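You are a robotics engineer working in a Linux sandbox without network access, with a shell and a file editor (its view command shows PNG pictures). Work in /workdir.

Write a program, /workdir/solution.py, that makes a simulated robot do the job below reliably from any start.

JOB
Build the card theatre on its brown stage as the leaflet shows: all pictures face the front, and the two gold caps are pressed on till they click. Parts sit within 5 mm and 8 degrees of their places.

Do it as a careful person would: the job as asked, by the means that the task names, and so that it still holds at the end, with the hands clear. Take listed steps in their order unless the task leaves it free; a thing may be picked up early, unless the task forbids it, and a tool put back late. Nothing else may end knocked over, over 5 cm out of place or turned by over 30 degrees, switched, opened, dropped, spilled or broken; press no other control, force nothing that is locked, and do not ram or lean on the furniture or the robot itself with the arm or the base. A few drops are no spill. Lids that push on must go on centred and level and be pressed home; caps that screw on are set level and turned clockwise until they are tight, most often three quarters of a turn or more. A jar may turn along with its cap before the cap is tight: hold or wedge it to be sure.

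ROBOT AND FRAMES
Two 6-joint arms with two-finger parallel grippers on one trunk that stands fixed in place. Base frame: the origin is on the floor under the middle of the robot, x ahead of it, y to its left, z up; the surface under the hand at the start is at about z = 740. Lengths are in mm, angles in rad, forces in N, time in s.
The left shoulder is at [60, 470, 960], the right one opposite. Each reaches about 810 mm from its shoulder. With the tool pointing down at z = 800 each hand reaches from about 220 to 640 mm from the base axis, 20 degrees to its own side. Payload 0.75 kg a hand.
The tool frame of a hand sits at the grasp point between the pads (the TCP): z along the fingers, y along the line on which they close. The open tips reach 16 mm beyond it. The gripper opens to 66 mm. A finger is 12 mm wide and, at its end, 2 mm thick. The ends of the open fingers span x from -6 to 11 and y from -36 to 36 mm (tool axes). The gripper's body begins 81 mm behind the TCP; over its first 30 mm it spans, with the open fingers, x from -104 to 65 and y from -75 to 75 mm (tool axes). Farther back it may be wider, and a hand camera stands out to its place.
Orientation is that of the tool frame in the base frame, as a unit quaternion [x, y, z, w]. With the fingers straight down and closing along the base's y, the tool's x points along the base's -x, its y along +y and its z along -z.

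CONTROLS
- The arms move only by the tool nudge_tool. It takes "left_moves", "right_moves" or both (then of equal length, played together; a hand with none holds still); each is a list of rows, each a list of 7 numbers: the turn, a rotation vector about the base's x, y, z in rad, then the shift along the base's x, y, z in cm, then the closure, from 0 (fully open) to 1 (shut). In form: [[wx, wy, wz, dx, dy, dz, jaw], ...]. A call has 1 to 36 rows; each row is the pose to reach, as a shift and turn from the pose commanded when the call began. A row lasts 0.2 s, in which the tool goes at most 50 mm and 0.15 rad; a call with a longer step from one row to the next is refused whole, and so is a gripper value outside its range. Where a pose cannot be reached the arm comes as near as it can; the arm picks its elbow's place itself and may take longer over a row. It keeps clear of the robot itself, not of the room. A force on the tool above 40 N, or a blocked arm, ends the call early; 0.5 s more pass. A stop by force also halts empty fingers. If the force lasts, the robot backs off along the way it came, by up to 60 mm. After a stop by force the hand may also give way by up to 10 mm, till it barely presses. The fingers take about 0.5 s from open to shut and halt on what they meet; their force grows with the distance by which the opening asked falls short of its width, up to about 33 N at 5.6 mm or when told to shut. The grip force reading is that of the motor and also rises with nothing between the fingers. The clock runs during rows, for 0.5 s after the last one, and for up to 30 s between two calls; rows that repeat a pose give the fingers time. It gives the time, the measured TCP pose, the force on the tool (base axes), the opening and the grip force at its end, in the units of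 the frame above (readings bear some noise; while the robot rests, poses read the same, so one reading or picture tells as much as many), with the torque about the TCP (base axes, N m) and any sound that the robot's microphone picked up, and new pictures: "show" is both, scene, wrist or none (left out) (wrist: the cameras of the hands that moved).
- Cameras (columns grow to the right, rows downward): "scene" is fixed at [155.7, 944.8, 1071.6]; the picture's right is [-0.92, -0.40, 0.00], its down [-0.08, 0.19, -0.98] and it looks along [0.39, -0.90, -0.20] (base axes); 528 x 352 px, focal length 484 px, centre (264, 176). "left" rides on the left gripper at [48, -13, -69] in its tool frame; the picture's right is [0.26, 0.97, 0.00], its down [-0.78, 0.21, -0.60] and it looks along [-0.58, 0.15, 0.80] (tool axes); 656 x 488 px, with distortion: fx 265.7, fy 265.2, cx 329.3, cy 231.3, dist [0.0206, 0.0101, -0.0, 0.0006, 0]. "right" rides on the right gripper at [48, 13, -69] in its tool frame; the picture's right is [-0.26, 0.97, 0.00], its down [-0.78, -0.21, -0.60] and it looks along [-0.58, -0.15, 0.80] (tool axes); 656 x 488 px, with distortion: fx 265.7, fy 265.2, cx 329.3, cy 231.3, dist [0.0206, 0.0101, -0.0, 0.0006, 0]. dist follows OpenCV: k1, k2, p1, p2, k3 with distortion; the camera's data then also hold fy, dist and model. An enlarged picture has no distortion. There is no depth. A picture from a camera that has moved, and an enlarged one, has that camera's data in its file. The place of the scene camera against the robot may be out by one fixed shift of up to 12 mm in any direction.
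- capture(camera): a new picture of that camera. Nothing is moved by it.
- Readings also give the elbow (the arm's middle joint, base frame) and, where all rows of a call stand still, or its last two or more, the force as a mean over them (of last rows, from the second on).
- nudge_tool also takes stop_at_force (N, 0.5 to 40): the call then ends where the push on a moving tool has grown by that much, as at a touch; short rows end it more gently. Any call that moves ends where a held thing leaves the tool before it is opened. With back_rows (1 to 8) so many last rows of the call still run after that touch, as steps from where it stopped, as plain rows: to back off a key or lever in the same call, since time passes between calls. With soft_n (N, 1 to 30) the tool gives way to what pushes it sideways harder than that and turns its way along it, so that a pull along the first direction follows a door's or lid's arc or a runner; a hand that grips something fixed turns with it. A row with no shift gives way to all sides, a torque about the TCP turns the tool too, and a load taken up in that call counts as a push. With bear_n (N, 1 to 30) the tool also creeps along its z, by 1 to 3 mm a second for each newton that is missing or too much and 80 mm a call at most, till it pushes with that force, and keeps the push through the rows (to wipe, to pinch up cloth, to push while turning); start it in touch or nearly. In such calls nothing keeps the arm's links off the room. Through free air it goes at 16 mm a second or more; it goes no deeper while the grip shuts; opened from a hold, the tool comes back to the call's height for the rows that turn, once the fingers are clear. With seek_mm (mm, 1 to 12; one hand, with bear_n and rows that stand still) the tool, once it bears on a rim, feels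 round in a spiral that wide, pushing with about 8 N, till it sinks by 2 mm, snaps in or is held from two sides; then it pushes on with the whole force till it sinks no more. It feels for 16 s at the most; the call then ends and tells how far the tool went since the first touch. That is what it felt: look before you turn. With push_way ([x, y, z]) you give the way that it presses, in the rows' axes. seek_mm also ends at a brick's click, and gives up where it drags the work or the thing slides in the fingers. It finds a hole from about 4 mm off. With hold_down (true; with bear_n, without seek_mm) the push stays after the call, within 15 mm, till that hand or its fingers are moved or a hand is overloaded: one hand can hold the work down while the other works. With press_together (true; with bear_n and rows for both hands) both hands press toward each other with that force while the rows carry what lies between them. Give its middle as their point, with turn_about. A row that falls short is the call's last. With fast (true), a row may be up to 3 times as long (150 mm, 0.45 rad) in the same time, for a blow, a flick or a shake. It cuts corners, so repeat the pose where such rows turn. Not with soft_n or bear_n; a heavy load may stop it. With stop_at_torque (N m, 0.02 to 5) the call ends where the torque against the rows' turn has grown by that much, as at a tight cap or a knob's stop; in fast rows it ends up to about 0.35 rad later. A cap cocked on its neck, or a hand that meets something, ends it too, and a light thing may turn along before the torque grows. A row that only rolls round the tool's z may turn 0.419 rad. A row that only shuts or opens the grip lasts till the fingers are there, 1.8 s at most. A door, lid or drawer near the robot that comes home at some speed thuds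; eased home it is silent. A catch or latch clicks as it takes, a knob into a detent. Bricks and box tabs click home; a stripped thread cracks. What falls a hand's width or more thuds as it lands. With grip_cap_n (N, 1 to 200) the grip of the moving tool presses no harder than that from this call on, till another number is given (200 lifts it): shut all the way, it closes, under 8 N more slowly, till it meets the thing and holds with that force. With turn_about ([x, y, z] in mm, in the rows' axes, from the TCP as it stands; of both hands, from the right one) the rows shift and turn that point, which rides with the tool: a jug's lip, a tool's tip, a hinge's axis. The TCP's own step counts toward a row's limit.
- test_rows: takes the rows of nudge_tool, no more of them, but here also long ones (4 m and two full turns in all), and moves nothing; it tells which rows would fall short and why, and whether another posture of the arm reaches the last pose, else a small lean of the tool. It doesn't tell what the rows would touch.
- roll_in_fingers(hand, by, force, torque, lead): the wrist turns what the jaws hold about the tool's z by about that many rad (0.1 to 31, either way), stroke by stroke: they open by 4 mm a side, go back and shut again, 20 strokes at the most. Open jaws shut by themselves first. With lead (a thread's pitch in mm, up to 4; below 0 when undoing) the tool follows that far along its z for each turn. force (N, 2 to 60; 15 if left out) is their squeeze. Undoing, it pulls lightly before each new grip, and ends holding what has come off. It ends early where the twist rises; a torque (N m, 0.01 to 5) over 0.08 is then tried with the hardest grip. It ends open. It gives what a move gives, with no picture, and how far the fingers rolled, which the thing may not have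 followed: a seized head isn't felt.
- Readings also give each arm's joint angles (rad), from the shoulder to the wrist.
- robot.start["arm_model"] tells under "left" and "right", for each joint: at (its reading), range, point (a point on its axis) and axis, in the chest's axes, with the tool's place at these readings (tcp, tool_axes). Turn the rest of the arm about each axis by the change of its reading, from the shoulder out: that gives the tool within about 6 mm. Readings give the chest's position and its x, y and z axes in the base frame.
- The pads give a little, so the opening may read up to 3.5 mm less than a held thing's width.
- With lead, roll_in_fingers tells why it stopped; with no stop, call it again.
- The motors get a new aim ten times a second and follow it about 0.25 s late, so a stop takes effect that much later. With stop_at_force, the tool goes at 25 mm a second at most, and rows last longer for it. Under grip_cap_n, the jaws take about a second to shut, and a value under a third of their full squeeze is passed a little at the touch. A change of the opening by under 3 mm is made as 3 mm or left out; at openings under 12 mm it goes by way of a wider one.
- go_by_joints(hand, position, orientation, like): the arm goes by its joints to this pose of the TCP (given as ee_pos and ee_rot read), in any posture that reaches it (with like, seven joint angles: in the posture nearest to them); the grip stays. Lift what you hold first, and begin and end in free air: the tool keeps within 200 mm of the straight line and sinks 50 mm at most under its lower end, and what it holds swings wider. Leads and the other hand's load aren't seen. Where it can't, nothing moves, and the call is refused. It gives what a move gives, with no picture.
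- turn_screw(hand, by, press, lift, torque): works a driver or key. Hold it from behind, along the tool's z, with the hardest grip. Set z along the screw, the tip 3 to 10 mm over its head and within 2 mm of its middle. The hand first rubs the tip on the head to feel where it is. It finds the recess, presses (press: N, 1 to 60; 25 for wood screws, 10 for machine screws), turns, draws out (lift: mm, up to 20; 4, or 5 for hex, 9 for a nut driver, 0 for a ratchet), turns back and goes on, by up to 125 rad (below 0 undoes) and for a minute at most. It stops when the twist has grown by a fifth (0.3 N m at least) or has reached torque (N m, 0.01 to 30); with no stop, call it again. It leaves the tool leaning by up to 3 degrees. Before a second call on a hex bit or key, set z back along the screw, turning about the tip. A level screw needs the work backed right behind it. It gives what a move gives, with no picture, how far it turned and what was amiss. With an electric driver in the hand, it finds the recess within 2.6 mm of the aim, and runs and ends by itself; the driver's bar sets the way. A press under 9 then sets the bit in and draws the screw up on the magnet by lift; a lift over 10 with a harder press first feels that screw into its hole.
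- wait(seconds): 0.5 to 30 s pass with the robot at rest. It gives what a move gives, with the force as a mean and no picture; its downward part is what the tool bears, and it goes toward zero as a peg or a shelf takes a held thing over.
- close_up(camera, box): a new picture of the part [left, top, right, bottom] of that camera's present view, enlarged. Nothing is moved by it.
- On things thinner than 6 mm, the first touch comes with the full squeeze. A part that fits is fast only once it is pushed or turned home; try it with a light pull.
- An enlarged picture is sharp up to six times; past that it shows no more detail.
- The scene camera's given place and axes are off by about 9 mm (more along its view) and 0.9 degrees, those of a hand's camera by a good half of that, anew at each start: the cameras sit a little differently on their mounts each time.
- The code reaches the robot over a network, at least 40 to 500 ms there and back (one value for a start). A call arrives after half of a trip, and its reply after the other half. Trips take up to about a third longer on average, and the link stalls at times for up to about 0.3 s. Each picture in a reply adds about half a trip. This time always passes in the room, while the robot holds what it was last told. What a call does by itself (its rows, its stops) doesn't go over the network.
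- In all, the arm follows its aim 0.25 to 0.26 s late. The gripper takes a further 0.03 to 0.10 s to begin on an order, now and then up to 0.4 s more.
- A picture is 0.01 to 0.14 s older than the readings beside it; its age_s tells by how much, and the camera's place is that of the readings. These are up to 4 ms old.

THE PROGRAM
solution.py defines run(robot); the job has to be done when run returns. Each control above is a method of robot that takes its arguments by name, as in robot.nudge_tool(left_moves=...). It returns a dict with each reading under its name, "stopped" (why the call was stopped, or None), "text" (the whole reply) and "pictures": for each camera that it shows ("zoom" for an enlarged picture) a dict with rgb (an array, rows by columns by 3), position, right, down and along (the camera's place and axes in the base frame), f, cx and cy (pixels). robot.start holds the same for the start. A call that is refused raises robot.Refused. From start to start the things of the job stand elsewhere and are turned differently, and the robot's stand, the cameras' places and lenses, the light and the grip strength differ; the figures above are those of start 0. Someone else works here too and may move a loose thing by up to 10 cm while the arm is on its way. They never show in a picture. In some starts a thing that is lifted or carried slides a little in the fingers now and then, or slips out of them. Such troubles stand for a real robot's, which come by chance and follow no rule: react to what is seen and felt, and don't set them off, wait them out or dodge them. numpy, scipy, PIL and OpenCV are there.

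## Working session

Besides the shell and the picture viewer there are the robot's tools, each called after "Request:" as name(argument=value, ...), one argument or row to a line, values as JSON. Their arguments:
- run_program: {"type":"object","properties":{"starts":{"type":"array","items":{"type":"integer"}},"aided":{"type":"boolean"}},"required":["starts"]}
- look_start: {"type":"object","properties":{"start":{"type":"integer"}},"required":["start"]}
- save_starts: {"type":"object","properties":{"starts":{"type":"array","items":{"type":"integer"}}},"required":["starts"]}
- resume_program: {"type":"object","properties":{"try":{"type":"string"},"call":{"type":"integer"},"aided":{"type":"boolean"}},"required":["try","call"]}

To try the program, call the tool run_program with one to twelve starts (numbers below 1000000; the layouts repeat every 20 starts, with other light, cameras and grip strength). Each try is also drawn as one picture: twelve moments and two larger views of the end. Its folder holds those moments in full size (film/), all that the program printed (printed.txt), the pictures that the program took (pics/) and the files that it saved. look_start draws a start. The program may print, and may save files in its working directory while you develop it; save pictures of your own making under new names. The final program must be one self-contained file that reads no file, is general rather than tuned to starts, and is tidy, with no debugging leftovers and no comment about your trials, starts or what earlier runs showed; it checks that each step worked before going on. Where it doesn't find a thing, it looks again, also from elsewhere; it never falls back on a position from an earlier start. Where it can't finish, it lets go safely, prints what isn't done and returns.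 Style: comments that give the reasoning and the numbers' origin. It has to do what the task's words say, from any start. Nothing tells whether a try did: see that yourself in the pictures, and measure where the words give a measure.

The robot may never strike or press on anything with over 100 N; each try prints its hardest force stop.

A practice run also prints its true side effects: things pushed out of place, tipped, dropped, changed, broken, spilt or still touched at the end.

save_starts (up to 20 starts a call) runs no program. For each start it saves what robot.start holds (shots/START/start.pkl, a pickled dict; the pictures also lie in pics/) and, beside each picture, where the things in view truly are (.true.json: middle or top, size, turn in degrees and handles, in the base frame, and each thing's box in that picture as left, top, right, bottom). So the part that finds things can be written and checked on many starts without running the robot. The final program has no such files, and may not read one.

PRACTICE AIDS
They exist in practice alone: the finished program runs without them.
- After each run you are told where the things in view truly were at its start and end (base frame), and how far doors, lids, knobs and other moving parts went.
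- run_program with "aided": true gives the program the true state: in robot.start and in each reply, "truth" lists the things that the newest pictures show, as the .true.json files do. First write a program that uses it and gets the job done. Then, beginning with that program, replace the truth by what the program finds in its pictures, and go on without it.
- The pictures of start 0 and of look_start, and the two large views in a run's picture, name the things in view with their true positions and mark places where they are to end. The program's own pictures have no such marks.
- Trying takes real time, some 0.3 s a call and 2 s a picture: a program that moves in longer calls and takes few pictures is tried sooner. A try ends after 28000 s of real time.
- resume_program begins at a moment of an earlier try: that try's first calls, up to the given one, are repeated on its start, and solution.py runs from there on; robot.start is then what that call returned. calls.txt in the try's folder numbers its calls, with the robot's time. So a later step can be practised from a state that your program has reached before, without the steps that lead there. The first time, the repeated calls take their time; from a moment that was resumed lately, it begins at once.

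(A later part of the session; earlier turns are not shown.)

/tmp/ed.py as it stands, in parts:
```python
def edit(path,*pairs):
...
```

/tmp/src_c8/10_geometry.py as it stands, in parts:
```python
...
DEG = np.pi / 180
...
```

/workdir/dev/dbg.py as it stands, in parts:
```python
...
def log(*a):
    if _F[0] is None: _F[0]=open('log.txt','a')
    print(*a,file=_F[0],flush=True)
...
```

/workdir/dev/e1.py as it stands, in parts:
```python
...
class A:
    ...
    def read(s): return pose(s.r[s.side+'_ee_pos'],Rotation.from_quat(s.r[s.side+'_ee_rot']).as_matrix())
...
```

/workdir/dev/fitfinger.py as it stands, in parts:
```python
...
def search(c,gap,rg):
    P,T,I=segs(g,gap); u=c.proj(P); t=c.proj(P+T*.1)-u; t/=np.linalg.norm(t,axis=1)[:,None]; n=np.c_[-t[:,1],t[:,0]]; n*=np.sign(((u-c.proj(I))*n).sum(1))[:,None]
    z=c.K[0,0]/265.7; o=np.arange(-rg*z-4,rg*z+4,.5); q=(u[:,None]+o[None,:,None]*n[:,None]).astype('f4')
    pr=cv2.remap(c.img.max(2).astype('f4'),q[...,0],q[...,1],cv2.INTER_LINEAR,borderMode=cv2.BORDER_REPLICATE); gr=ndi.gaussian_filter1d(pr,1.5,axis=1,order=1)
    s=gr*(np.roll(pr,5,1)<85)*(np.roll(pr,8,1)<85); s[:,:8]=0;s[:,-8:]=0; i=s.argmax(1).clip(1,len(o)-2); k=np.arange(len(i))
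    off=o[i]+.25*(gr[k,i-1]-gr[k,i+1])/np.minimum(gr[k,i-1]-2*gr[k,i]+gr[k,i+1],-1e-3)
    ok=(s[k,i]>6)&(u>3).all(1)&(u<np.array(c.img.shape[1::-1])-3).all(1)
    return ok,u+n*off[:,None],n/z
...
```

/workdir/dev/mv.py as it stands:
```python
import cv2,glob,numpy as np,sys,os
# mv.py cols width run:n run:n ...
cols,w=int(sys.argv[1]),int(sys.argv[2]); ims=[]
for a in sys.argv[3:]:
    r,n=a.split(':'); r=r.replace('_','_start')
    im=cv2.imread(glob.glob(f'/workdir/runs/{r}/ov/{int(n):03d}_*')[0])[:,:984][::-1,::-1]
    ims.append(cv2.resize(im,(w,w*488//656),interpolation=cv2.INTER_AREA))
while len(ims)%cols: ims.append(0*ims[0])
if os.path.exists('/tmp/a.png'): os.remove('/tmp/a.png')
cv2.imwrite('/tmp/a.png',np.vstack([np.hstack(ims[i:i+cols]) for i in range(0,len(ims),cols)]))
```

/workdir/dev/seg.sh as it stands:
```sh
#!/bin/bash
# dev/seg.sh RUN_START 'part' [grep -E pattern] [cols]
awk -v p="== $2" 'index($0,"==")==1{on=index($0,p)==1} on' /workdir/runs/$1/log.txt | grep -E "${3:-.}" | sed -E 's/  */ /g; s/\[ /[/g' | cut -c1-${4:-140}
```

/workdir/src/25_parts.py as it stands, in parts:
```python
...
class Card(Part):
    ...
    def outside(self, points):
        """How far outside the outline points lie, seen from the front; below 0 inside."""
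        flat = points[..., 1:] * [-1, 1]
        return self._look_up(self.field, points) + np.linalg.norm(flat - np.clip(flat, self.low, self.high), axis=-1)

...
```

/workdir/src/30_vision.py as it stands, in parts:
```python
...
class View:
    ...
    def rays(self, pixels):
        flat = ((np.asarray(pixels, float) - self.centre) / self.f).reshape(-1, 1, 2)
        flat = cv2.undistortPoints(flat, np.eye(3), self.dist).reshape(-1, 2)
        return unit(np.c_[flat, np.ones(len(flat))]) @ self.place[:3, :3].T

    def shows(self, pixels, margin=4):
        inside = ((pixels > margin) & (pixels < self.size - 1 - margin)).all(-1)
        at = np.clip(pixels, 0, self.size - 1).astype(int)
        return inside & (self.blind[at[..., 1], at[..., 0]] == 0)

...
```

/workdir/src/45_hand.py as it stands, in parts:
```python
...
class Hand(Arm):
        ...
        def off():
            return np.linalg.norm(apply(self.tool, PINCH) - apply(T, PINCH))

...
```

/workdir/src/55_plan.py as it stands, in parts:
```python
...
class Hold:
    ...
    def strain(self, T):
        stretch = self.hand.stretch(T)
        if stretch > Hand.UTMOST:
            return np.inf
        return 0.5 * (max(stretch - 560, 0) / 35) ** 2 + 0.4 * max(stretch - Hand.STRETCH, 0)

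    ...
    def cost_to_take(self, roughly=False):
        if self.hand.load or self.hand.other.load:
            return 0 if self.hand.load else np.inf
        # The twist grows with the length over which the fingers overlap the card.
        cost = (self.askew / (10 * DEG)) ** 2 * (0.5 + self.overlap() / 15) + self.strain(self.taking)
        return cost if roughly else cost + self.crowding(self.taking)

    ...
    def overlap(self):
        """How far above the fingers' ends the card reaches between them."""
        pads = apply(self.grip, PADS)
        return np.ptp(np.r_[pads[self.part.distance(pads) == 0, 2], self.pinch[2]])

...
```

```bash
cd /workdir && dev/seg.sh 046_start12 'right rail' | head -90
```

```text
== right rail r t56 (-3,23) a0 L0 c558 t1092 real750
 loc r FAIL f266 n13 90 0.54 [0. 0. 0. 0. 0. 0.] #15
 stand right rail #16 ev0.81 115 0.85 [0.3 0.4 0. 0.4 -2.7 0.3]
 jaw r 15.0 [0.6 0.1 -0. 0. -0. -0. ] c563 t1106 gap 14.7 F [-4.3, -0.7, 1.9]
 steer r True 1 [0.7 0.4 0.5 0.1 -0.3 0. ] s563 c565 t1112 gap 14.7 F [-0.4, -0.8, 1.7]
 steer r True 2 [0.4 -0.1 0.2 -0. -0.2 0.1] s568 c568 t1116 gap 14.7 F [-7.5, -0.1, 2.4]
 jaw r 0 [0.1 -0.1 -0.1 0. 0. -0. ] c569 t1118 gap 1.2 F [-6.5, 0.1, 2.4]
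 jaw l 66.0 [0.3 -0.2 0.4 -0.1 -0. -0.1] c574 t1133 gap 66.0 F [-10.4, 4.5, -0.2]
 loc l OK f266 n1 205 0.88 [0.1 -0.2 -0. -0.1 0. 0. ] 
 stage [(173, 0.87), (33, 0.94)] [0.45, -0.55, -0.08]
 stand backdrop #17 ev0.53 186 0.82 [-0.2 0.3 0. 0.2 -2.1 -0.5]
 stand arch #18 ev0.07 165 0.92 [-0.1 -0.3 -0. 0.1 1. 0.1]
 loc l OK f885 n1 309 0.86 [0.2 0.6 0.4 0. 0.1 -0.1] 
 held #19 ev0.79 217 0.92 chg [1. 0.2 -0.4 -0.1 -0.2 0. ] off [0.2 -2.8 23.5 0.3 -2.8 23.1] rot [-0.1 -0.2 0.1] c578 t1137 gap 1.2 F [-1.2, 
 steer r True 2 [0.7 0.4 17. 0. 0.4 17.2] [0.4 -0.4 1.1 0.1 0.1 -0.3] s588 c581 t1142 gap 1.2 F [2.6, 1.7, -4.4]
 loc l OK f863 n1 224 0.83 [0. 0.4 -0.3 -0. -0.1 0. ] 
 loc r FAIL f266 n1 0 0.00 [0. 0. 0. 0. 0. 0.] 
 held #20 ev0.80 232 0.91 chg [0.6 0.2 0.5 -0.3 -0.2 -0.1] off [0.3 0.7 7.3 0.7 0.7 6.9] rot [0.1 -0.2 0.2] c585 t1146 gap 1.2 F [0.1, 0.7, 
 steer r True 2 [-0.3 0.3 4. -0.4 0.3 3.9] [0.3 0.3 0.9 0.1 -0.1 -0. ] s587 c587 t1150 gap 1.2 F [8.6, 9.6, 0.2]
 > lower [0.1 0. -3.8] g1.2 [-2 -2 2] 
 steer r False 3 [0. -0.8 -14.1 -0.4 -0.8 -13.8] [-0.7 0.2 2.6 0.2 0.1 -0.2] s584 c591 t1157 gap 1.2 F [-8.5, -8.7, 1.6]
 loc l OK f811 n1 176 0.85 [-0.3 -0.2 -0. 0.1 -0.1 -0.1] 
 loc r FAIL f266 n1 26 0.79 [0. 0. 0. 0. 0. 0.] 
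 held #21 ev0.74 235 0.98 chg [-0.6 0. -0.5 -0. -4.1 0.1] off [-0.6 0.8 -8.5 -0.9 1.1 -17.2] rot [0.3 -4. -0.1] c594 t1158 gap 1.2 F [-7.4, 
 > creep [-1.2 1.7 -13.7] g1.2 [-5 -5 3] 
 > creep [-1. 0.8 -13.9] g1.2 [3 4 6] 
 > creep [-1.1 -0.1 -13.8] g1.2 [9 8 6] 
 > creep [-1.1 -0.2 -13.8] g1.2 [7 5 6] 
 > creep [-0.9 -2.6 -13.6] g1.2 [12 12 0] 
 > creep [-0.8 -3.3 -14. ] g1.2 [-1 -1 6] 
 > creep [-0.8 -3.3 -14. ] g1.2 [4 4 6] 
 > creep [-1.2 -5.9 -14. ] g1.2 [5 6 -2] 
 > creep [-1.3 -5.4 -14.3] g1.2 [7 7 6] 
 > creep [-1.1 -6.2 -14. ] g1.2 [3 2 5] 
 > creep [-0.5 -9.8 -14.7] g1.2 [7 8 0] 
 loc l OK f735 n1 205 0.82 [0.1 0.1 -0. 0. -0. 0. ] 
 loc r FAIL f266 n13 20 0.32 [0. 0. 0. 0. 0. 0.] #22
 held #23 ev0.72 209 0.92 chg [-0.1 -0.1 -0.1 0. 0.3 -0. ] off [-0.1 -0.6 -10.5 -0.9 -0.4 -18.8] rot [0.4 -3.8 -0.3] c608 t1178 gap 1.2 F [5
 > go_str [-0.8 -0.6 11.4] g1.2 [0 0 -4] 
 loc l OK f266 n1 160 0.85 [-0. -0.9 -0.1 -0.1 0.1 0. ] 
 stand backdrop #24 ev0.46 182 0.88 [-0.4 -1.3 -0.1 -0. -2. -0.5]
 stand arch #25 ev0.00 34 0.20 [-0.1 -0.1 0. 0. 0.9 0. ]
 loc l OK f787 n1 288 0.81 [0.2 1.1 0.2 -0. 0.1 -0. ] 
 loc r OK f266 n1 72 0.92 [0.2 0.1 0.5 0. 0. 0. ] 
 held #26 ev0.80 248 0.95 chg [-0. 0. 0.2 0.1 0.1 0. ] off [-1.1 -10.1 18.2 -1.9 -9.8 10.1] rot [0.3 -3.7 -0.3] c614 t1187 gap 1.2 F [2.2, 1
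 steer r True 2 [0.7 1.2 4.9 -0.4 1.2 5. ] [1.2 -0.2 2. 0.3 0. -0.5] s595 c616 t1192 gap 1.2 F [-10.9, -13.1, -0.9]
 > lower [-1.6 -1.8 -8.6] g1.2 [1 1 2] 
 steer r False 3 [-0.9 1.2 -8.7 -0.6 1.2 -9.9] [0.9 0.7 7.1 0. -0.5 0.1] s591 c620 t1199 gap 1.2 F [2.3, 2.7, 6.9]
 loc l OK f819 n1 178 0.79 [-0.3 -0.1 -0.1 0.1 -0.2 -0. ] 
 loc r OK f266 n1 93 0.85 [-0.1 -0.1 -0.1 -0. 0. -0. ] 
 held #27 ev0.74 218 0.95 chg [0.4 -0. -0.4 -0.1 0.3 0.1] off [-1.2 0.6 -9.3 -0.7 0.6 -9.7] rot [0.2 -0.2 0.2] c623 t1200 gap 1.2 F [2.5, 3.
 > creep [-1.1 2.6 -9.1] g1.2 [7 5 6] 
 > creep [-1.2 0. -8.9] g1.2 [4 4 -1] 
 > creep [-1.1 -0.2 -9.4] g1.2 [4 5 6] 
 > creep [-1.3 -1.4 -9.5] g1.2 [-2 -4 5] 
 > creep [-1.2 -2.9 -9.1] g1.2 [8 8 0] 
 > creep [-1.2 -4.6 -9.5] g1.2 [-1 -3 4] 
 > creep [-1.7 -3.4 -9.2] g1.2 [3 3 7] 
 > creep [-1.4 -7. -9.1] g1.2 [4 2 0] 
 > creep [-1.6 -6.3 -11.2] g1.2 [4 4 4] 
 > creep [-1.3 -7.2 -11.7] g1.2 [2 2 3] 
 > creep [-1.6 -9.9 -12.2] g1.2 [10 12 0] 
 loc l OK f784 n1 187 0.71 [0.1 -0. 0. -0. 0. 0. ] 
 loc r FAIL f266 n13 33 0.45 [0. 0. 0. 0. 0. 0.] #28
 held #29 ev0.72 220 0.95 chg [-0.3 -0.2 0.4 0.7 -1.8 -0.2] off [-1.5 -0. -10.7 -1.2 0.1 -15.7] rot [-0.2 -2.3 0.1] c637 t1221 gap 1.2 F [9.
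 > go_str [-1.4 0.2 9.5] g1.2 [1 0 -5] 
 loc l OK f266 n1 156 0.85 [0.1 -1. 0. -0. 0. 0. ] 
 stand backdrop #30 ev0.49 188 0.89 [-0.2 0.2 0. 0.1 -2.3 -0.6]
 stand arch #31 ev0.00 35 0.20 [-0.1 -0.2 0. 0. 0.9 -0. ]
 loc l OK f805 n1 275 0.80 [0.2 1.2 0. -0. 0.1 -0. ] 
 loc r OK f266 n1 102 0.80 [0.1 -0. 0.1 -0. -0. -0. ] 
 held #32 ev0.82 255 0.97 chg [-0.3 0.1 -0.1 -0.1 0.2 -0.1] off [-2.3 -9.6 14.5 -2.1 -9.5 9.6] rot [-0.2 -2.2 0.1] c643 t1229 gap 1.2 F [1.2
 steer r True 3 [-1.3 1.2 4.2 -1.3 1.2 4. ] [1.1 1. 1. 0.5 -0.1 -0. ] s595 c646 t1236 gap 1.2 F [-10.2, -12.4, -0.3]
 > lower [-1.1 -1.7 -8.4] g1.2 [4 4 2] 
 steer r False 3 [-0.9 1.6 -8.5 -0.6 1.6 -10.2] [1.1 0.6 6.9 0.1 -0.8 0.1] s592 c650 t1244 gap 1.2 F [8.1, 8.4, 7.1]
 loc l OK f819 n1 183 0.78 [-0.3 -0.2 -0. 0.1 -0.1 -0. ] 
 loc r OK f266 n1 108 0.76 [-0.2 -0. -0.2 -0. 0. 0. ] 
 held #33 ev0.77 212 0.90 chg [0.2 -0. -0.2 0. 0.5 -0. ] off [-0.8 0.7 -9.4 -0.5 0.7 -9.8] rot [0.1 -0.2 0.1] c653 t1245 gap 1.2 F [6.4, 6.6
 > creep [-1.3 0.5 -9.3] g1.2 [12 12 2] 
 > creep [-1.3 1.4 -9.4] g1.2 [7 8 6] 
 > creep [-1. 0.5 -9.5] g1.2 [8 8 6] 
 > creep [-1. -0.6 -9.4] g1.2 [8 10 7] 
 > creep [-1. -0.7 -9.4] g1.2 [8 8 7] 
 > creep [-0.9 -1.3 -9.5] g1.2 [8 7 6] 
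 > creep [-0.9 -4.5 -9.3] g1.2 [9 10 1] 
 > creep [-0.8 -4.7 -9.5] g1.2 [1 1 6] 
 > creep [-0.8 -5.3 -9.4] g1.2 [5 5 8] 
 > creep [-0.7 -6.3 -9.4] g1.2 [8 8 8] 
 > creep [-0.7 -7.3 -9.2] g1.2 [5 4 7] 
 > creep [-0.6 -8.2 -9.5] g1.2 [6 4 6] 
```

```bash
cd /workdir && python3 dev/mv.py 2 700 046_12:18 046_12:25 && dev/seg.sh 046_start12 'left rail' 'held|==|far|SETB|stand|jaw' 190 | head -40
```

```text
== left rail l t40 (6,21) a0 L0 c689 t1297 real994
 stand left rail #43 ev0.63 73 0.61 [2.9 -2.3 0.1 -0.1 -1.6 0.1]
 jaw l 15.0 [-1.1 -0.1 -1.5 0. 0.2 -0.2] c694 t1309 gap 14.5 F [-1.1, -0.5, 1.8]
 jaw l 0 [-1.6 0.3 -0.3 -0.1 0.5 -0.1] c699 t1319 gap 1.5 F [-1.7, 2.1, 5.6]
 jaw r 66.0 [0.9 1.8 1.3 0.2 -0.6 0.1] c705 t1342 gap 66.0 F [-2.2, -1.9, 0.5]
 stand backdrop #44 ev0.39 177 0.87 [-0.1 0.2 0. -0.2 -2.5 0.4]
 stand arch #45 ev0.00 102 0.82 [0.3 0.1 -0. 0. -3.3 -0.1]
 held #47 ev0.63 172 0.68 chg [14.8 0. -11.6 -0.1 -0.2 0. ] off [-0.9 15.6 21.4 -1.5 15.6 21.6] rot [0.4 -0.1 -0.3] c709 t1346 gap 1.5 F [1.3, -0.9, 1.3]
 held #50 ev0.80 230 0.93 chg [18.9 -0.3 -15.6 0.4 -0.2 0. ] off [1.7 24.2 6.5 1. 24.2 6.5] rot [-0.1 0. -0.3] c715 t1354 gap 1.5 F [2.6, -3.4, 3.3]
 far: aims 604.0 now 603.8 rows 6
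 far: aims 603.8 now 602.3 rows 6
 far: aims 601.1 now 599.5 rows 4
 held #51 ev0.89 223 0.93 chg [0.5 -0.4 -0.3 0.4 -0.2 0.3] off [-0.2 -0.1 -15. -0.8 -0.1 -14. ] rot [-0.4 -0.5 -0.3] c721 t1366 gap 1.5 F [9.1, -5.1, -1.4]
 jaw l 15.0 [-0.9 0.5 1.1 0.1 0.4 0.2] c723 t1370 gap 15.5 F [-10.2, 7.7, -2.3]
```

View /tmp/a.png

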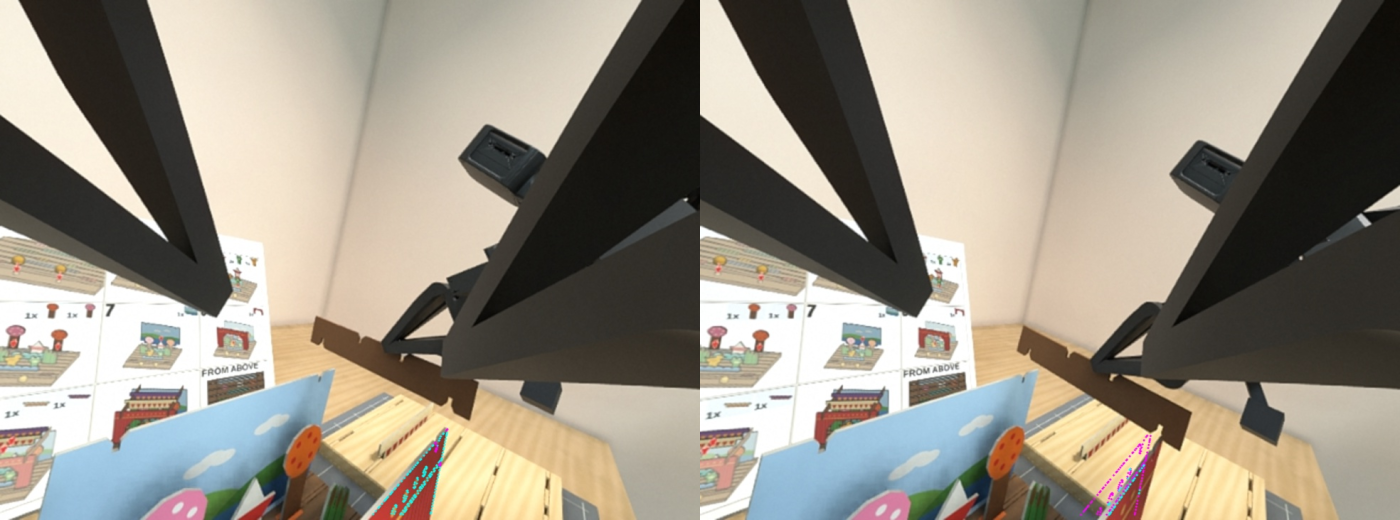

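```bash
cd /workdir && cat src/30_vision.py
```

```text
# ----------------------------------------------------------------------------------------------
# Pictures: fitting known shapes to edges
# ----------------------------------------------------------------------------------------------

class View:
    """One picture with its lens. `place` is the camera's pose in the kit's frame, once that is known."""

    def __init__(self, picture):
        self.rgb = picture["rgb"].astype(np.float32)
        self.f = np.array([picture["f"], picture.get("fy", picture["f"])])
        self.centre = np.array([picture["cx"], picture["cy"]]) - 0.5
        self.dist = np.array(picture.get("dist", np.zeros(5)), float)
        self.size = np.array(self.rgb.shape[1::-1])
        self.place = np.eye(4)
        self.blind = np.zeros(self.rgb.shape[:2], np.uint8)

    def project(self, points):
        """Pixels of points given in the camera's frame."""
        z = np.maximum(points[..., 2], 1e-3)
        x, y = np.clip(points[..., 0] / z, -9, 9), np.clip(points[..., 1] / z, -9, 9)
        k1, k2, p1, p2, k3 = self.dist
        r2 = np.minimum(x * x + y * y, 3)
        g = 1 + r2 * (k1 + r2 * (k2 + r2 * k3))
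        bent = np.stack([x * g + 2 * p1 * x * y + p2 * (r2 + 2 * x * x),
                         y * g + p1 * (r2 + 2 * y * y) + 2 * p2 * x * y], -1)
        return bent * self.f + self.centre

    def pixels(self, points):
        return self.project(apply(inv(self.place), points))

    def rays(self, pixels):
        flat = ((np.asarray(pixels, float) - self.centre) / self.f).reshape(-1, 1, 2)
        flat = cv2.undistortPoints(flat, np.eye(3), self.dist).reshape(-1, 2)
        return unit(np.c_[flat, np.ones(len(flat))]) @ self.place[:3, :3].T

    def shows(self, pixels, margin=4):
        inside = ((pixels > margin) & (pixels < self.size - 1 - margin)).all(-1)
        at = np.clip(pixels, 0, self.size - 1).astype(int)
        return inside & (self.blind[at[..., 1], at[..., 0]] == 0)

    def sample(self, pixels, image=None):
        pixels = pixels.astype(np.float32)
        return cv2.remap(self.rgb if image is None else image, pixels[..., 0], pixels[..., 1], cv2.INTER_LINEAR,
                         borderMode=cv2.BORDER_REPLICATE)

    def mask_fingers(self, mount, gap):
        """Mark the hand's own fingers, from 3 mm outside their outline, as a part that shows nothing."""
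        for s in (-1, 1):
            corners = [finger_corner(s, gap, n, o, b) for n in (0, 1) for o in (0, 1) for b in range(0, 77, 4)]
            corners = np.array(corners + [(32, s * (gap / 2 + y), -48) for y in (6, 24)])
            corners[:, 1] = s * np.minimum(s * corners[:, 1], gap / 2 + 25)
            hull = cv2.convexHull(np.clip(self.project(apply(inv(mount), corners)), -5000, 5000).astype(np.int32))
            cv2.fillConvexPoly(self.blind, hull, 1)
        self.blind = cv2.dilate(self.blind, np.ones((2 * int(self.f[0] / 65) + 1,) * 2, np.uint8))


def behind_blocks(eye, points, blocks=BLOCKS):
    """Which points of the kit's frame the kit's own blocks hide from the eye."""
    hidden = np.zeros(len(points), bool)
    way = eye - points
    way[np.abs(way) < 1e-9] = 1e-9
    for x0, x1, y0, y1, top in blocks:
        a, b = (np.array([x0, y0, -1]) - points) / way, (np.array([x1, y1, top - 0.3]) - points) / way
        hidden |= np.maximum(np.minimum(a, b).max(1), 0) < np.maximum(a, b).min(1)
    return hidden


class Search:
    """The edges of one body in one view: for each point, how edge-like the picture is across it."""
    PITCH = 0.5

    def __init__(self, view, edges, to_camera, reach):
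        self.view = view
        eye = inv(to_camera)[:3, 3]
        sight = unit(eye - edges.point)
        cam = apply(to_camera, edges.point)
        at = view.project(cam)
        keep = (cam[:, 2] > 20) & view.shows(at)
        keep &= ((sight * edges.face).sum(1) >= 0.04 * np.abs(edges.face).max(1))
        keep &= ((sight * edges.hidden).sum(1) <= 0)
        edges, cam, at = edges.pick(keep), cam[keep], at[keep]
        R = to_camera[:3, :3]
        along = view.project(cam + 0.1 * edges.along @ R.T) - at
        inward = view.project(cam + 0.1 * edges.inward @ R.T) - at
        normal = unit(along)[:, ::-1] * [1, -1]
        scale = (normal * inward).sum(1) / 0.1
        normal *= -np.sign(scale)[:, None]
        # Points that crowd within 3 px tell the same; lines much under a pixel wide flicker.
        key = np.c_[at // 3, np.round(normal * 1.4)].astype(int)
        keep = np.zeros(len(at), bool)
        keep[np.unique(key, axis=0, return_index=True)[1]] = True
        keep &= (edges.width == 0) | (edges.width * np.abs(scale) > 0.55)
        self.edges, self.at, self.normal, scale = edges.pick(keep), at[keep], normal[keep], np.abs(scale[keep])
        self.count = len(self.at)
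        self.offsets, self.strength = np.zeros((self.count, 3)), np.zeros((self.count, 3))
        if self.count:
            self._find_peaks(reach, self.edges.width * scale)

    def _find_peaks(self, reach, widths):
        e, pad = self.edges, 14
        steps = np.arange(-int(reach / self.PITCH) - pad, int(reach / self.PITCH) + pad + 1) * self.PITCH
        line = self.at[:, None] + steps[None, :, None] * self.normal[:, None]
        tangent = (self.normal[:, ::-1] * [1, -1])[:, None]
        colours = sum(self.view.sample(line + k * tangent) for k in (-1, 0, 1)) / 3
        slope = ndimage.gaussian_filter1d(colours, 1.6, axis=1, order=1) * 5
        size = np.linalg.norm(slope, axis=2)
        contrast = unit(np.nan_to_num(e.outer - e.inner))[:, None]
        score = size * np.clip(2.5 * (slope * contrast).sum(2) / (size + 1e-6) - 0.75, 0, 1)
        # Against an unknown background only the hue on the inner side can be tested.
        free = np.isnan(e.outer[:, 0])
        off_hue = np.linalg.norm(unit(colours + 25) - unit(e.inner + 25)[:, None], axis=2)
        inside, outside = np.roll(off_hue, 4, 1), np.roll(off_hue, -4, 1)
        score[free] = size[free]
        trust = np.where(free[:, None], np.exp(-(inside / 0.25) ** 2) * np.clip(1 + 15 * (outside - inside), 0.1, 1), 1)
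        bright = ndimage.gaussian_filter1d(-(colours * contrast).sum(2), 1.6, axis=1)
        for lo, hi, k in ((0, 2, 4), (2, 4, 7), (4, 99, 12)):
            some = (widths > lo) & (widths <= hi)
            b = ndimage.gaussian_filter1d(bright[some], k / 5, axis=1)
            left, right = b - np.roll(b, k, 1), b - np.roll(b, -k, 1)
            score[some] = left + right
            trust[some] = np.clip(4 * np.minimum(left, right) / (np.abs(left + right) + 1e-6) - 0.6, 0, 1)
        peak = (score > np.roll(score, 1, 1)) & (score >= np.roll(score, -1, 1)) & self.view.shows(line, 1)
        peak[:, :pad] = peak[:, -pad:] = False
        merit = np.where(peak, score * trust, 0)
        best = np.argsort(-merit, axis=1)[:, :3].clip(1, len(steps) - 2)
        before, top, after = (np.take_along_axis(score, best + k, 1) for k in (-1, 0, 1))
        fine = np.clip(0.5 * (before - after) / np.minimum(before - 2 * top + after, -1e-6), -1, 1)
        self.offsets = steps[best] + self.PITCH * fine
        # Grain and wood pattern reach a contrast of about 10 grey levels.
        merit = np.maximum(np.take_along_axis(merit, best, 1) - 10, 0)
        self.strength = merit / (merit + 20) * np.sqrt(merit / (merit[:, :1] + 1e-6))

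    def misfit(self, to_camera, spread):
        """For each point: the distance in px to its likeliest edge, and how far to trust that."""
        now = ((self.view.project(apply(to_camera, self.edges.point)) - self.at) * self.normal).sum(1)
        gaps = self.offsets - now[:, None]
        weights = self.strength / (1 + (gaps / (2 * spread)) ** 2) ** 2
        best = weights.argmax(1)[:, None]
        return np.take_along_axis(gaps, best, 1)[:, 0], np.take_along_axis(weights, best, 1)[:, 0]

    def slopes(self, camera, body):
        """How each point's offset changes with a step of the body, as moved() takes it."""
        points = apply(body, self.edges.point)
        cam = apply(inv(camera), points)
        at = self.view.project(cam)
        g = np.stack([((self.view.project(cam + 0.01 * camera[k, :3]) - at) * self.normal).sum(1) / 0.01
                      for k in range(3)], 1)
        return np.c_[g, np.cross(points - body[:3, 3], g)]


class Fit:
    """A body's pose fitted to its edges in some views.

    sights: (view, the camera's pose, edges); guess and firmness: the pose expected and the inverse of its
    covariance; reaches: how far to search in each round, in px of a picture that isn't enlarged.
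    """

    def __init__(self, sights, guess, firmness, reaches, start=None):
        self.pose = guess if start is None else start
        for reach in reaches:
            searches = [(Search(view, edges, inv(camera) @ self.pose, reach * max(1, view.f[0] / 400)), camera)
                        for view, camera, edges in sights]
            searches = [(s, camera) for s, camera in searches if s.count]
            for spread in np.geomspace(reach / 2, max(reach / 8, 0.35), 5):
                self.firmness, pull = firmness.copy(), firmness @ step_between(self.pose, guess)
                for s, camera in searches:
                    px = spread * max(1, s.view.f[0] / 500)
                    gap, weight = s.misfit(inv(camera) @ self.pose, px)
                    # Neighbouring points share their errors, so four of them count as one.
                    J, weight = s.slopes(camera, self.pose), weight / (4 * px ** 2)
                    self.firmness += J.T @ (J * weight[:, None])
                    pull += J.T @ (weight * gap)
                self.pose = moved(self.pose, np.linalg.solve(self.firmness, pull))
        self.searches, self.expected, self.found = searches, 0, 0
        for s, camera in searches:
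            px = max(1, s.view.f[0] / 500)
            gap, weight = s.misfit(inv(camera) @ self.pose, px)
            s.hit = (np.abs(gap) < 0.9 * px) & (weight > 0.1)
            self.expected += s.count
            self.found += int(s.hit.sum())
        self.share = self.found / max(self.expected, 1)

    def worth(self):
        return self.found * self.share ** 2


def colour_features(rgb):
    log = np.log(rgb + 20)
    return np.stack([log[..., 0] - log[..., 1], log[..., 1] - log[..., 2], 0.3 * log.mean(-1)], -1).astype(np.float32)


def likeness(view, features, kits):
    """How well the kit's colours match the picture, for each of many poses of it in the camera's frame."""
    wanted, out = colour_features(KIT_COLOURS), []
    for some in np.array_split(kits, len(kits) // 500 + 1):
        cam = np.einsum("nij,pj->npi", some[:, :3, :3], KIT_POINTS, optimize=True) + some[:, None, :3, 3]
        at = view.project(cam)
        seen = (view.shows(at, 0) & (cam[..., 2] > 20))[..., None]
        count = seen.sum(1, keepdims=True) + 1e-6
        a, b = view.sample(at, features) * seen, wanted * seen
        a, b = (a - a.sum(1, keepdims=True) / count) * seen, (b - b.sum(1, keepdims=True) / count) * seen
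        match = (a * b).sum((1, 2)) / np.sqrt((a * a).sum((1, 2)) * (b * b).sum((1, 2)) + 1e-6)
        out.append(match * (count.ravel() / len(KIT_POINTS)) ** 0.3)
    return np.concatenate(out)


def match_colours(view, kit, spread, rng):
    """Improve a rough pose of the kit in the camera's frame by random search; spread is in the kit's axes."""
    mean, root = np.zeros(6), np.diag(spread)
    px_per_mm = view.f[0] / np.linalg.norm(kit[:3, 3])
    for blur in (9, 9, 6, 6, 4, 4, 3, 3, 2, 2, 1.5, 1.5, 1.5, 1.5):
        features = colour_features(cv2.GaussianBlur(view.rgb, (0, 0), blur * px_per_mm))
        steps = mean + rng.standard_normal((400, 6)) @ root.T
        score = likeness(view, features, np.array([kit @ moved(np.eye(4), s) for s in steps]))
        best = steps[np.argsort(0.002 * ((steps / spread) ** 2).sum(1) - score)[:40]]
        root = np.linalg.cholesky((best - mean).T @ (best - mean) / len(best) + np.diag(spread * 0.02) ** 2)
        mean = best.mean(0)
    return kit @ moved(np.eye(4), mean)


def find_mount(picture, gap, mount):
    """The camera's true pose in the tool's frame, from the outline of the black fingers in its picture."""
    view, edges = View(picture), finger_edges(gap)
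    # A finger's lit faces have up to 0.4 of the table's brightness, the mat has 0.6: this leaves the outline alone.
    light = view.rgb.max(2, keepdims=True)
    view.rgb = np.repeat(200 * np.clip(light / np.percentile(light, 75), 0.35, 0.6), 3, axis=2).astype(np.float32)
    shifts = np.mgrid[-18:19:1.5, -18:19:1.5, -18:19:3].reshape(3, -1).T
    poses = np.array([shifted(inv(mount), shift) for shift in shifts])
    firmness = np.diag(1 / np.array([6, 6, 6, 0.5 * DEG, 0.5 * DEG, 0.5 * DEG]) ** 2)
    fit = Fit([(view, np.eye(4), edges)], inv(mount), firmness, (8, 4), poses[evidence(view, edges, poses, 1.2).argmax()])
    fit = Fit([(View(picture), np.eye(4), edges)], inv(mount), firmness, (3, 2), fit.pose)
    return inv(fit.pose), fit.share


def evidence(view, edges, poses, blur):
    """For each of many poses of a body: how much of its edges the picture shows within about `blur` mm."""
    edges = edges.pick(slice(None, None, len(edges.point) // 120 + 1))
    reach = np.median(np.linalg.norm(poses[:, :3, 3] - view.place[:3, 3], axis=1))
    image = cv2.GaussianBlur(view.rgb, (0, 0), max(0.4 * blur * view.f[0] / reach, 0.5))
    scores = []
    for to_camera in np.array_split(inv(view.place) @ poses, len(poses) // 3000 + 1):
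        at = [view.project((edges.point + s * edges.inward) @ to_camera[:, :3, :3].transpose(0, 2, 1)
                           + to_camera[:, None, :3, 3]) for s in (blur, -blur)]
        inner, outer = (view.sample(a, image) for a in at)
        seen = view.shows(at[0])
        hue = np.exp(-(np.linalg.norm(unit(inner + 25) - unit(edges.inner + 25), axis=2) / 0.16) ** 2)
        way = (unit(outer - inner) * unit(np.nan_to_num(edges.outer - edges.inner))).sum(2)
        way = np.where(np.isnan(edges.outer[:, 0]), 1, np.clip(2 * way - 0.5, 0, 1))
        score = hue * way * np.tanh(np.linalg.norm(outer - inner, axis=2) / 45) ** 2
        scores.append((score * seen).sum(1) / np.maximum(seen.sum(1), 0.7 * len(edges.point)))
    return np.concatenate(scores)
```

```bash
cd /workdir && grep -E "rack.*rail|stand.*rail" runs/045_start12/log.txt | head; python3 dev/mv.py 3 620 046_12:43 046_12:47 046_12:50
```

```text
   stand left rail #1 ev0.60 66 0.80 [ 0.  -0.8 -0.2  0.  -1.3 -0. ]
      rack left rail FOUND 0.60 66 0.80 [  0.  231.6   4.1] [ 0.1  1.7 -0.1]
   stand right rail #8 ev0.66 91 0.71 [ 0.1 -0.2  0.3 -0.1  0.8  0. ]
      rack right rail FOUND 0.67 91 0.71 [   0.2 -271.8    4.6] [-0.1  2.7  0.1]
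   stand right rail #197 ev0.74 109 0.81 [-0.  -0.4 -0.5  0.4 -4.  -0. ]
   stand left rail #230 ev0.60 73 0.61 [ 0.   1.2 -0.  -0.1 -0.4 -0. ]
```

View /tmp/a.png

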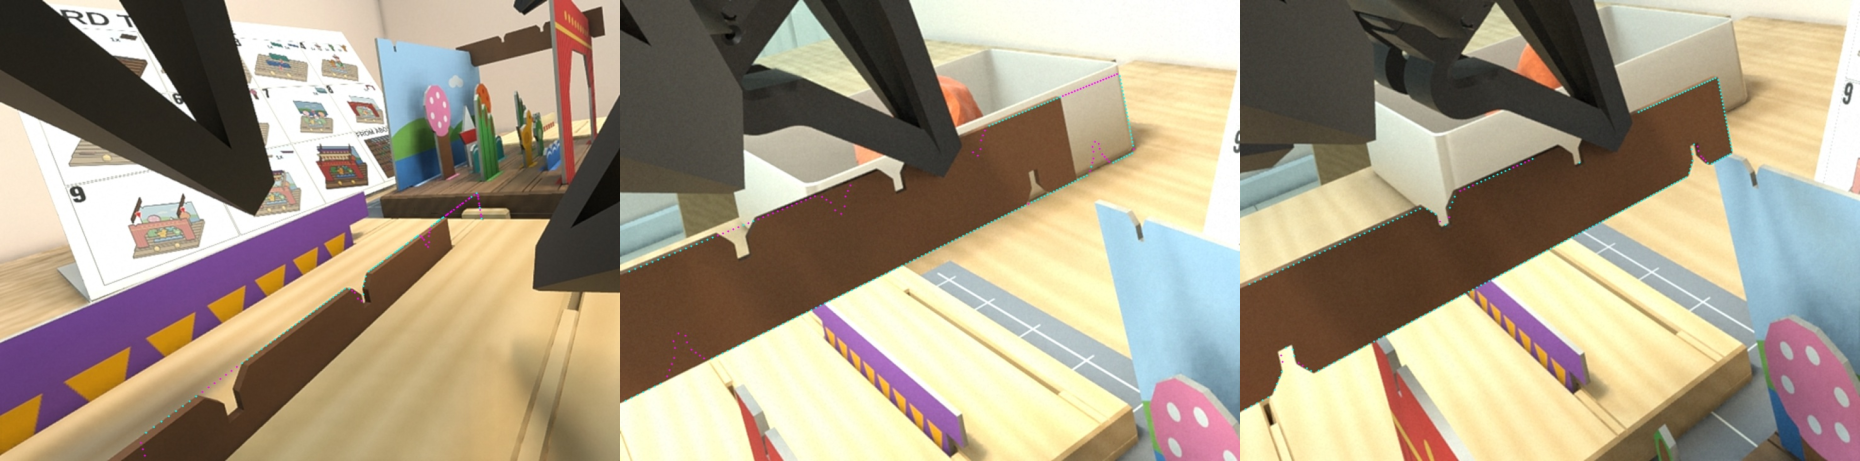

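```bash
cd /workdir && python3 dev/mv.py 2 700 045_12:1 045_12:8; grep -hE "rack.*(rail|bunt).*FOUND" runs/04[0-5]_start*/log.txt | sed -E 's/  */ /g' | cut -c1-80 | grep rail | awk '{print $2,$5,$6,$7,$8,$9,$10,$11}' | head -60 | paste - - -; cat dev/off.py; ls runs/045_start12/pics | head -8
```

```text
right 0.56 63 0.88 [ 0.1 270.8 4.7]	left 0.99 84 0.98 [ 0.4 -272.7 4.3]	left 0.63 95 0.66 [ 0.2 272.1 4.8]
right 0.96 140 0.96 [ 0.2 -271.9 4.5]	left 0.58 64 0.77 [ 0.1 231. 4.1]	right 0.65 89 0.70 [ 0. -272. 4.4]
right 0.65 86 0.67 [ 0.1 -271.7 4.5]	left 0.85 139 0.92 [ 0.2 271.9 4.5]	left 0.67 101 0.68 [ 0.1 272.1 4.6]
right 0.59 76 0.66 [ 0.1 -271.9 4.5]	right 0.96 71 1.00 [ 0.4 272. 4.6]	left 0.85 79 0.89 [ 0.1 -271. 4.2]
right 0.36 86 0.93 [ 0.2 270.8 4.7]	left 0.99 85 0.98 [ 0.6 -271.9 4.3]	left 0.67 102 0.68 [ 0.1 271.9 4.7]
right 0.94 140 0.93 [ 0.2 -271.7 4.5]	right 0.69 64 0.88 [ 0. 270.9 4.5]	left 0.97 87 0.98 [ -0. -272.5 4.2]
left 0.63 103 0.68 [ -0.1 272.2 5.3]	right 0.95 139 0.95 [ 0.2 -271.8 4.5]	left 0.60 66 0.80 [ 0. 231.6 4.1]
right 0.67 91 0.71 [ 0.2 -271.8 4.6]	left 0.66 102 0.67 [ -0.2 271.9 5.7]	right 0.67 94 0.71 [ -1.3 -271.5 6.2]
left 0.67 101 0.67 [ -0.3 272.2 5.4]	right 0.63 99 0.66 [ 0.1 -271.6 4.9]	left 0.67 104 0.69 [ 0. 271.9 5.3]
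right 0.63 99 0.67 [ 2. -271.9 3.1]	left 0.66 97 0.68 [ -0.2 272.2 5.3]	right 0.93 139 0.92 [ 0.1 -271.4 4.6]
left 0.61 102 0.67 [ -0.2 272.2 5.2]	right 0.94 136 0.93 [ 0.2 -271.6 4.5]	
exec(open('/workdir/dev/lib.py').read())
exec(open('/workdir/dev/dbg.py').read())
log=print
def overlay(*a): return ''
class NoRobot: start=None
def ck(run,pat): return restore(NoRobot,sorted(glob.glob(f'/workdir/runs/{run}/ck_*{pat}*'))[-1])
000_left.json
000_left.png
000_right.json
000_right.png
000_scene.json
000_scene.png
007_left.json
007_left.png
```

View /tmp/a.png

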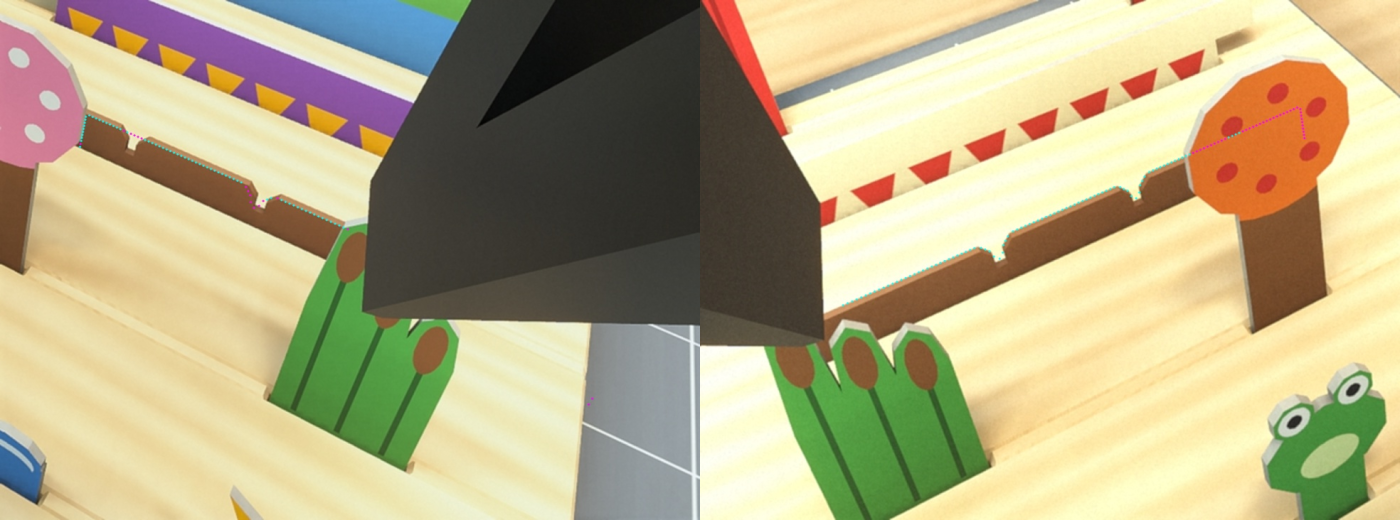

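```bash
cd /workdir && python3 - <<'E'
import glob,re,collections
import numpy as np
S=collections.defaultdict(list); A=[]
for f in sorted(glob.glob('runs/04[0-7]_start*/log.txt')+glob.glob('runs/03[5-9]_start*/log.txt')):
    segs=open(f).read().split('\n== ')[1:]
    for s in segs:
        head=s.split('\n')[0]; name=re.match(r'(.*?) [lr] t',head).group(1)
        m=re.search(r'stand '+name+r' #\d+ ev\S+ (\d+) (\S+)',s)
        if m and f>'runs/043': S[name].append(float(m.group(2)))
        m=re.search(r'[lr] t(\d+) \((\S+),(\d+)\) a(\d+)',head)
        if int(m.group(4))>8: A.append((name[:5],m.group(1),m.group(2),m.group(3),m.group(4),'SLIP' if 'left the tool' in s else ''))
for k,v in S.items(): print(k,len(v),np.round(np.sort(v)[:6],2))
print(sorted(collections.Counter(A).items()))
E
```

```text
blue waves 8 [0.91 0.91 0.92 0.93 0.93 0.94]
teal waves 8 [0.9  0.91 0.93 0.95 0.96 0.97]
boat 8 [0.73 0.74 0.79 0.79 0.79 0.8 ]
frog 8 [0.9  0.92 0.93 0.93 0.94 0.94]
duck 8 [0.91 0.92 0.92 0.96 0.96 0.96]
left reeds 8 [0.96 0.97 0.97 0.97 0.97 0.98]
right reeds 8 [0.94 0.95 0.95 0.95 0.96 0.96]
autumn tree 8 [0.96 0.99 0.99 0.99 1.   1.  ]
blossom tree 8 [0.98 0.98 0.98 0.99 0.99 0.99]
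backdrop 9 [0.83 0.84 0.86 0.87 0.9  0.9 ]
arch 11 [0.95 0.97 0.97 0.98 0.99 0.99]
right rail 9 [0.77 0.81 0.81 0.84 0.85 0.86]
left rail 9 [0.61 0.61 0.79 0.8  0.83 0.87]
purple bunting 8 [0.76 0.95 0.97 0.97 0.97 0.98]
cream bunting 8 [0.6  0.68 0.88 0.9  0.92 0.94]
[(('arch', '40', '-11', '117', '9', ''), 1), (('arch', '40', '-18', '127', '17', ''), 1), (('arch', '48', '-16', '130', '22', 'SLIP'), 1), (('arch', '48', '-22', '119', '9', ''), 1), (('arch', '55', '-27', '122', '21', ''), 1), (('arch', '55', '-55', '119', '18', ''), 1), (('arch', '56', '-27', '122', '16', ''), 1), (('arch', '56', '-27', '122', '17', ''), 1), (('arch', '56', '-27', '122', '21', ''), 2), (('arch', '56', '-56', '120', '17', ''), 1), (('arch', '58', '-27', '122', '21', ''), 1), (('arch', '64', '-28', '128', '16', ''), 1), (('arch', '69', '-54', '124', '19', ''), 1), (('backd', '48', '31', '120', '15', ''), 1), (('backd', '56', '27', '122', '16', ''), 1), (('backd', '56', '27', '122', '17', ''), 1), (('backd', '56', '33', '126', '14', ''), 1), (('backd', '56', '38', '122', '16', ''), 2), (('backd', '56', '80', '115', '17', ''), 1), (('backd', '56', '86', '118', '18', ''), 1), (('backd', '56', '86', '118', '22', ''), 1), (('backd', '56', '86', '126', '19', ''), 1), (('backd', '56', '86', '126', '21', ''), 1), (('backd', '60', '87', '126', '19', ''), 1), (('backd', '61', '87', '127', '20', ''), 1), (('backd', '63', '87', '128', '20', ''), 1), (('backd', '64', '22', '125', '16', ''), 1), (('backd', '64', '28', '128', '16', ''), 1), (('right', '33', '7', '70', '30', ''), 1), (('right', '48', '7', '66', '10', ''), 1), (('right', '48', '7', '66', '12', ''), 2)]
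```

```bash
cd /workdir && cat dev/ed.py && python3 - <<'E'
exec(open('/workdir/dev/ed.py').read())
edit('src/55_plan.py',
("""        # The twist grows with the length over which the fingers overlap the card.
        cost = (self.askew / (10 * DEG)) ** 2 * (0.5 + self.overlap() / 15) + self.strain(self.taking)
""","""        # The twist grows with the length over which the fingers overlap the card; at its very edge they slip off.
        twist = 0.5 + self.overlap() / 15 + max(7 + self.part.outside(self.pinch), 0) / 2 if self.askew else 0
        cost = twist * (self.askew / (10 * DEG)) ** 2 + self.strain(self.taking)
"""))
edit('src/30_vision.py',(("    def rays(self","    def shows(self"),""))
E
grep -n "def shows" -B6 src/30_vision.py
```

```text
def edit(path,*pairs):
    s=open(path).read()
    for a,b in pairs:
        if isinstance(a,tuple):
            i=s.index(a[0]); j=s.index(a[1],i) if a[1] else len(s); s=s[:i]+b+s[j:]
        else:
            assert s.count(a)==1,(s.count(a),a); s=s.replace(a,b)
    open(path,'w').write(s)
26-                         y * g + p1 * (r2 + 2 * y * y) + 2 * p2 * x * y], -1)
27-        return bent * self.f + self.centre
28-
29-    def pixels(self, points):
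30-        return self.project(apply(inv(self.place), points))
31-
32:    def shows(self, pixels, margin=4):
```

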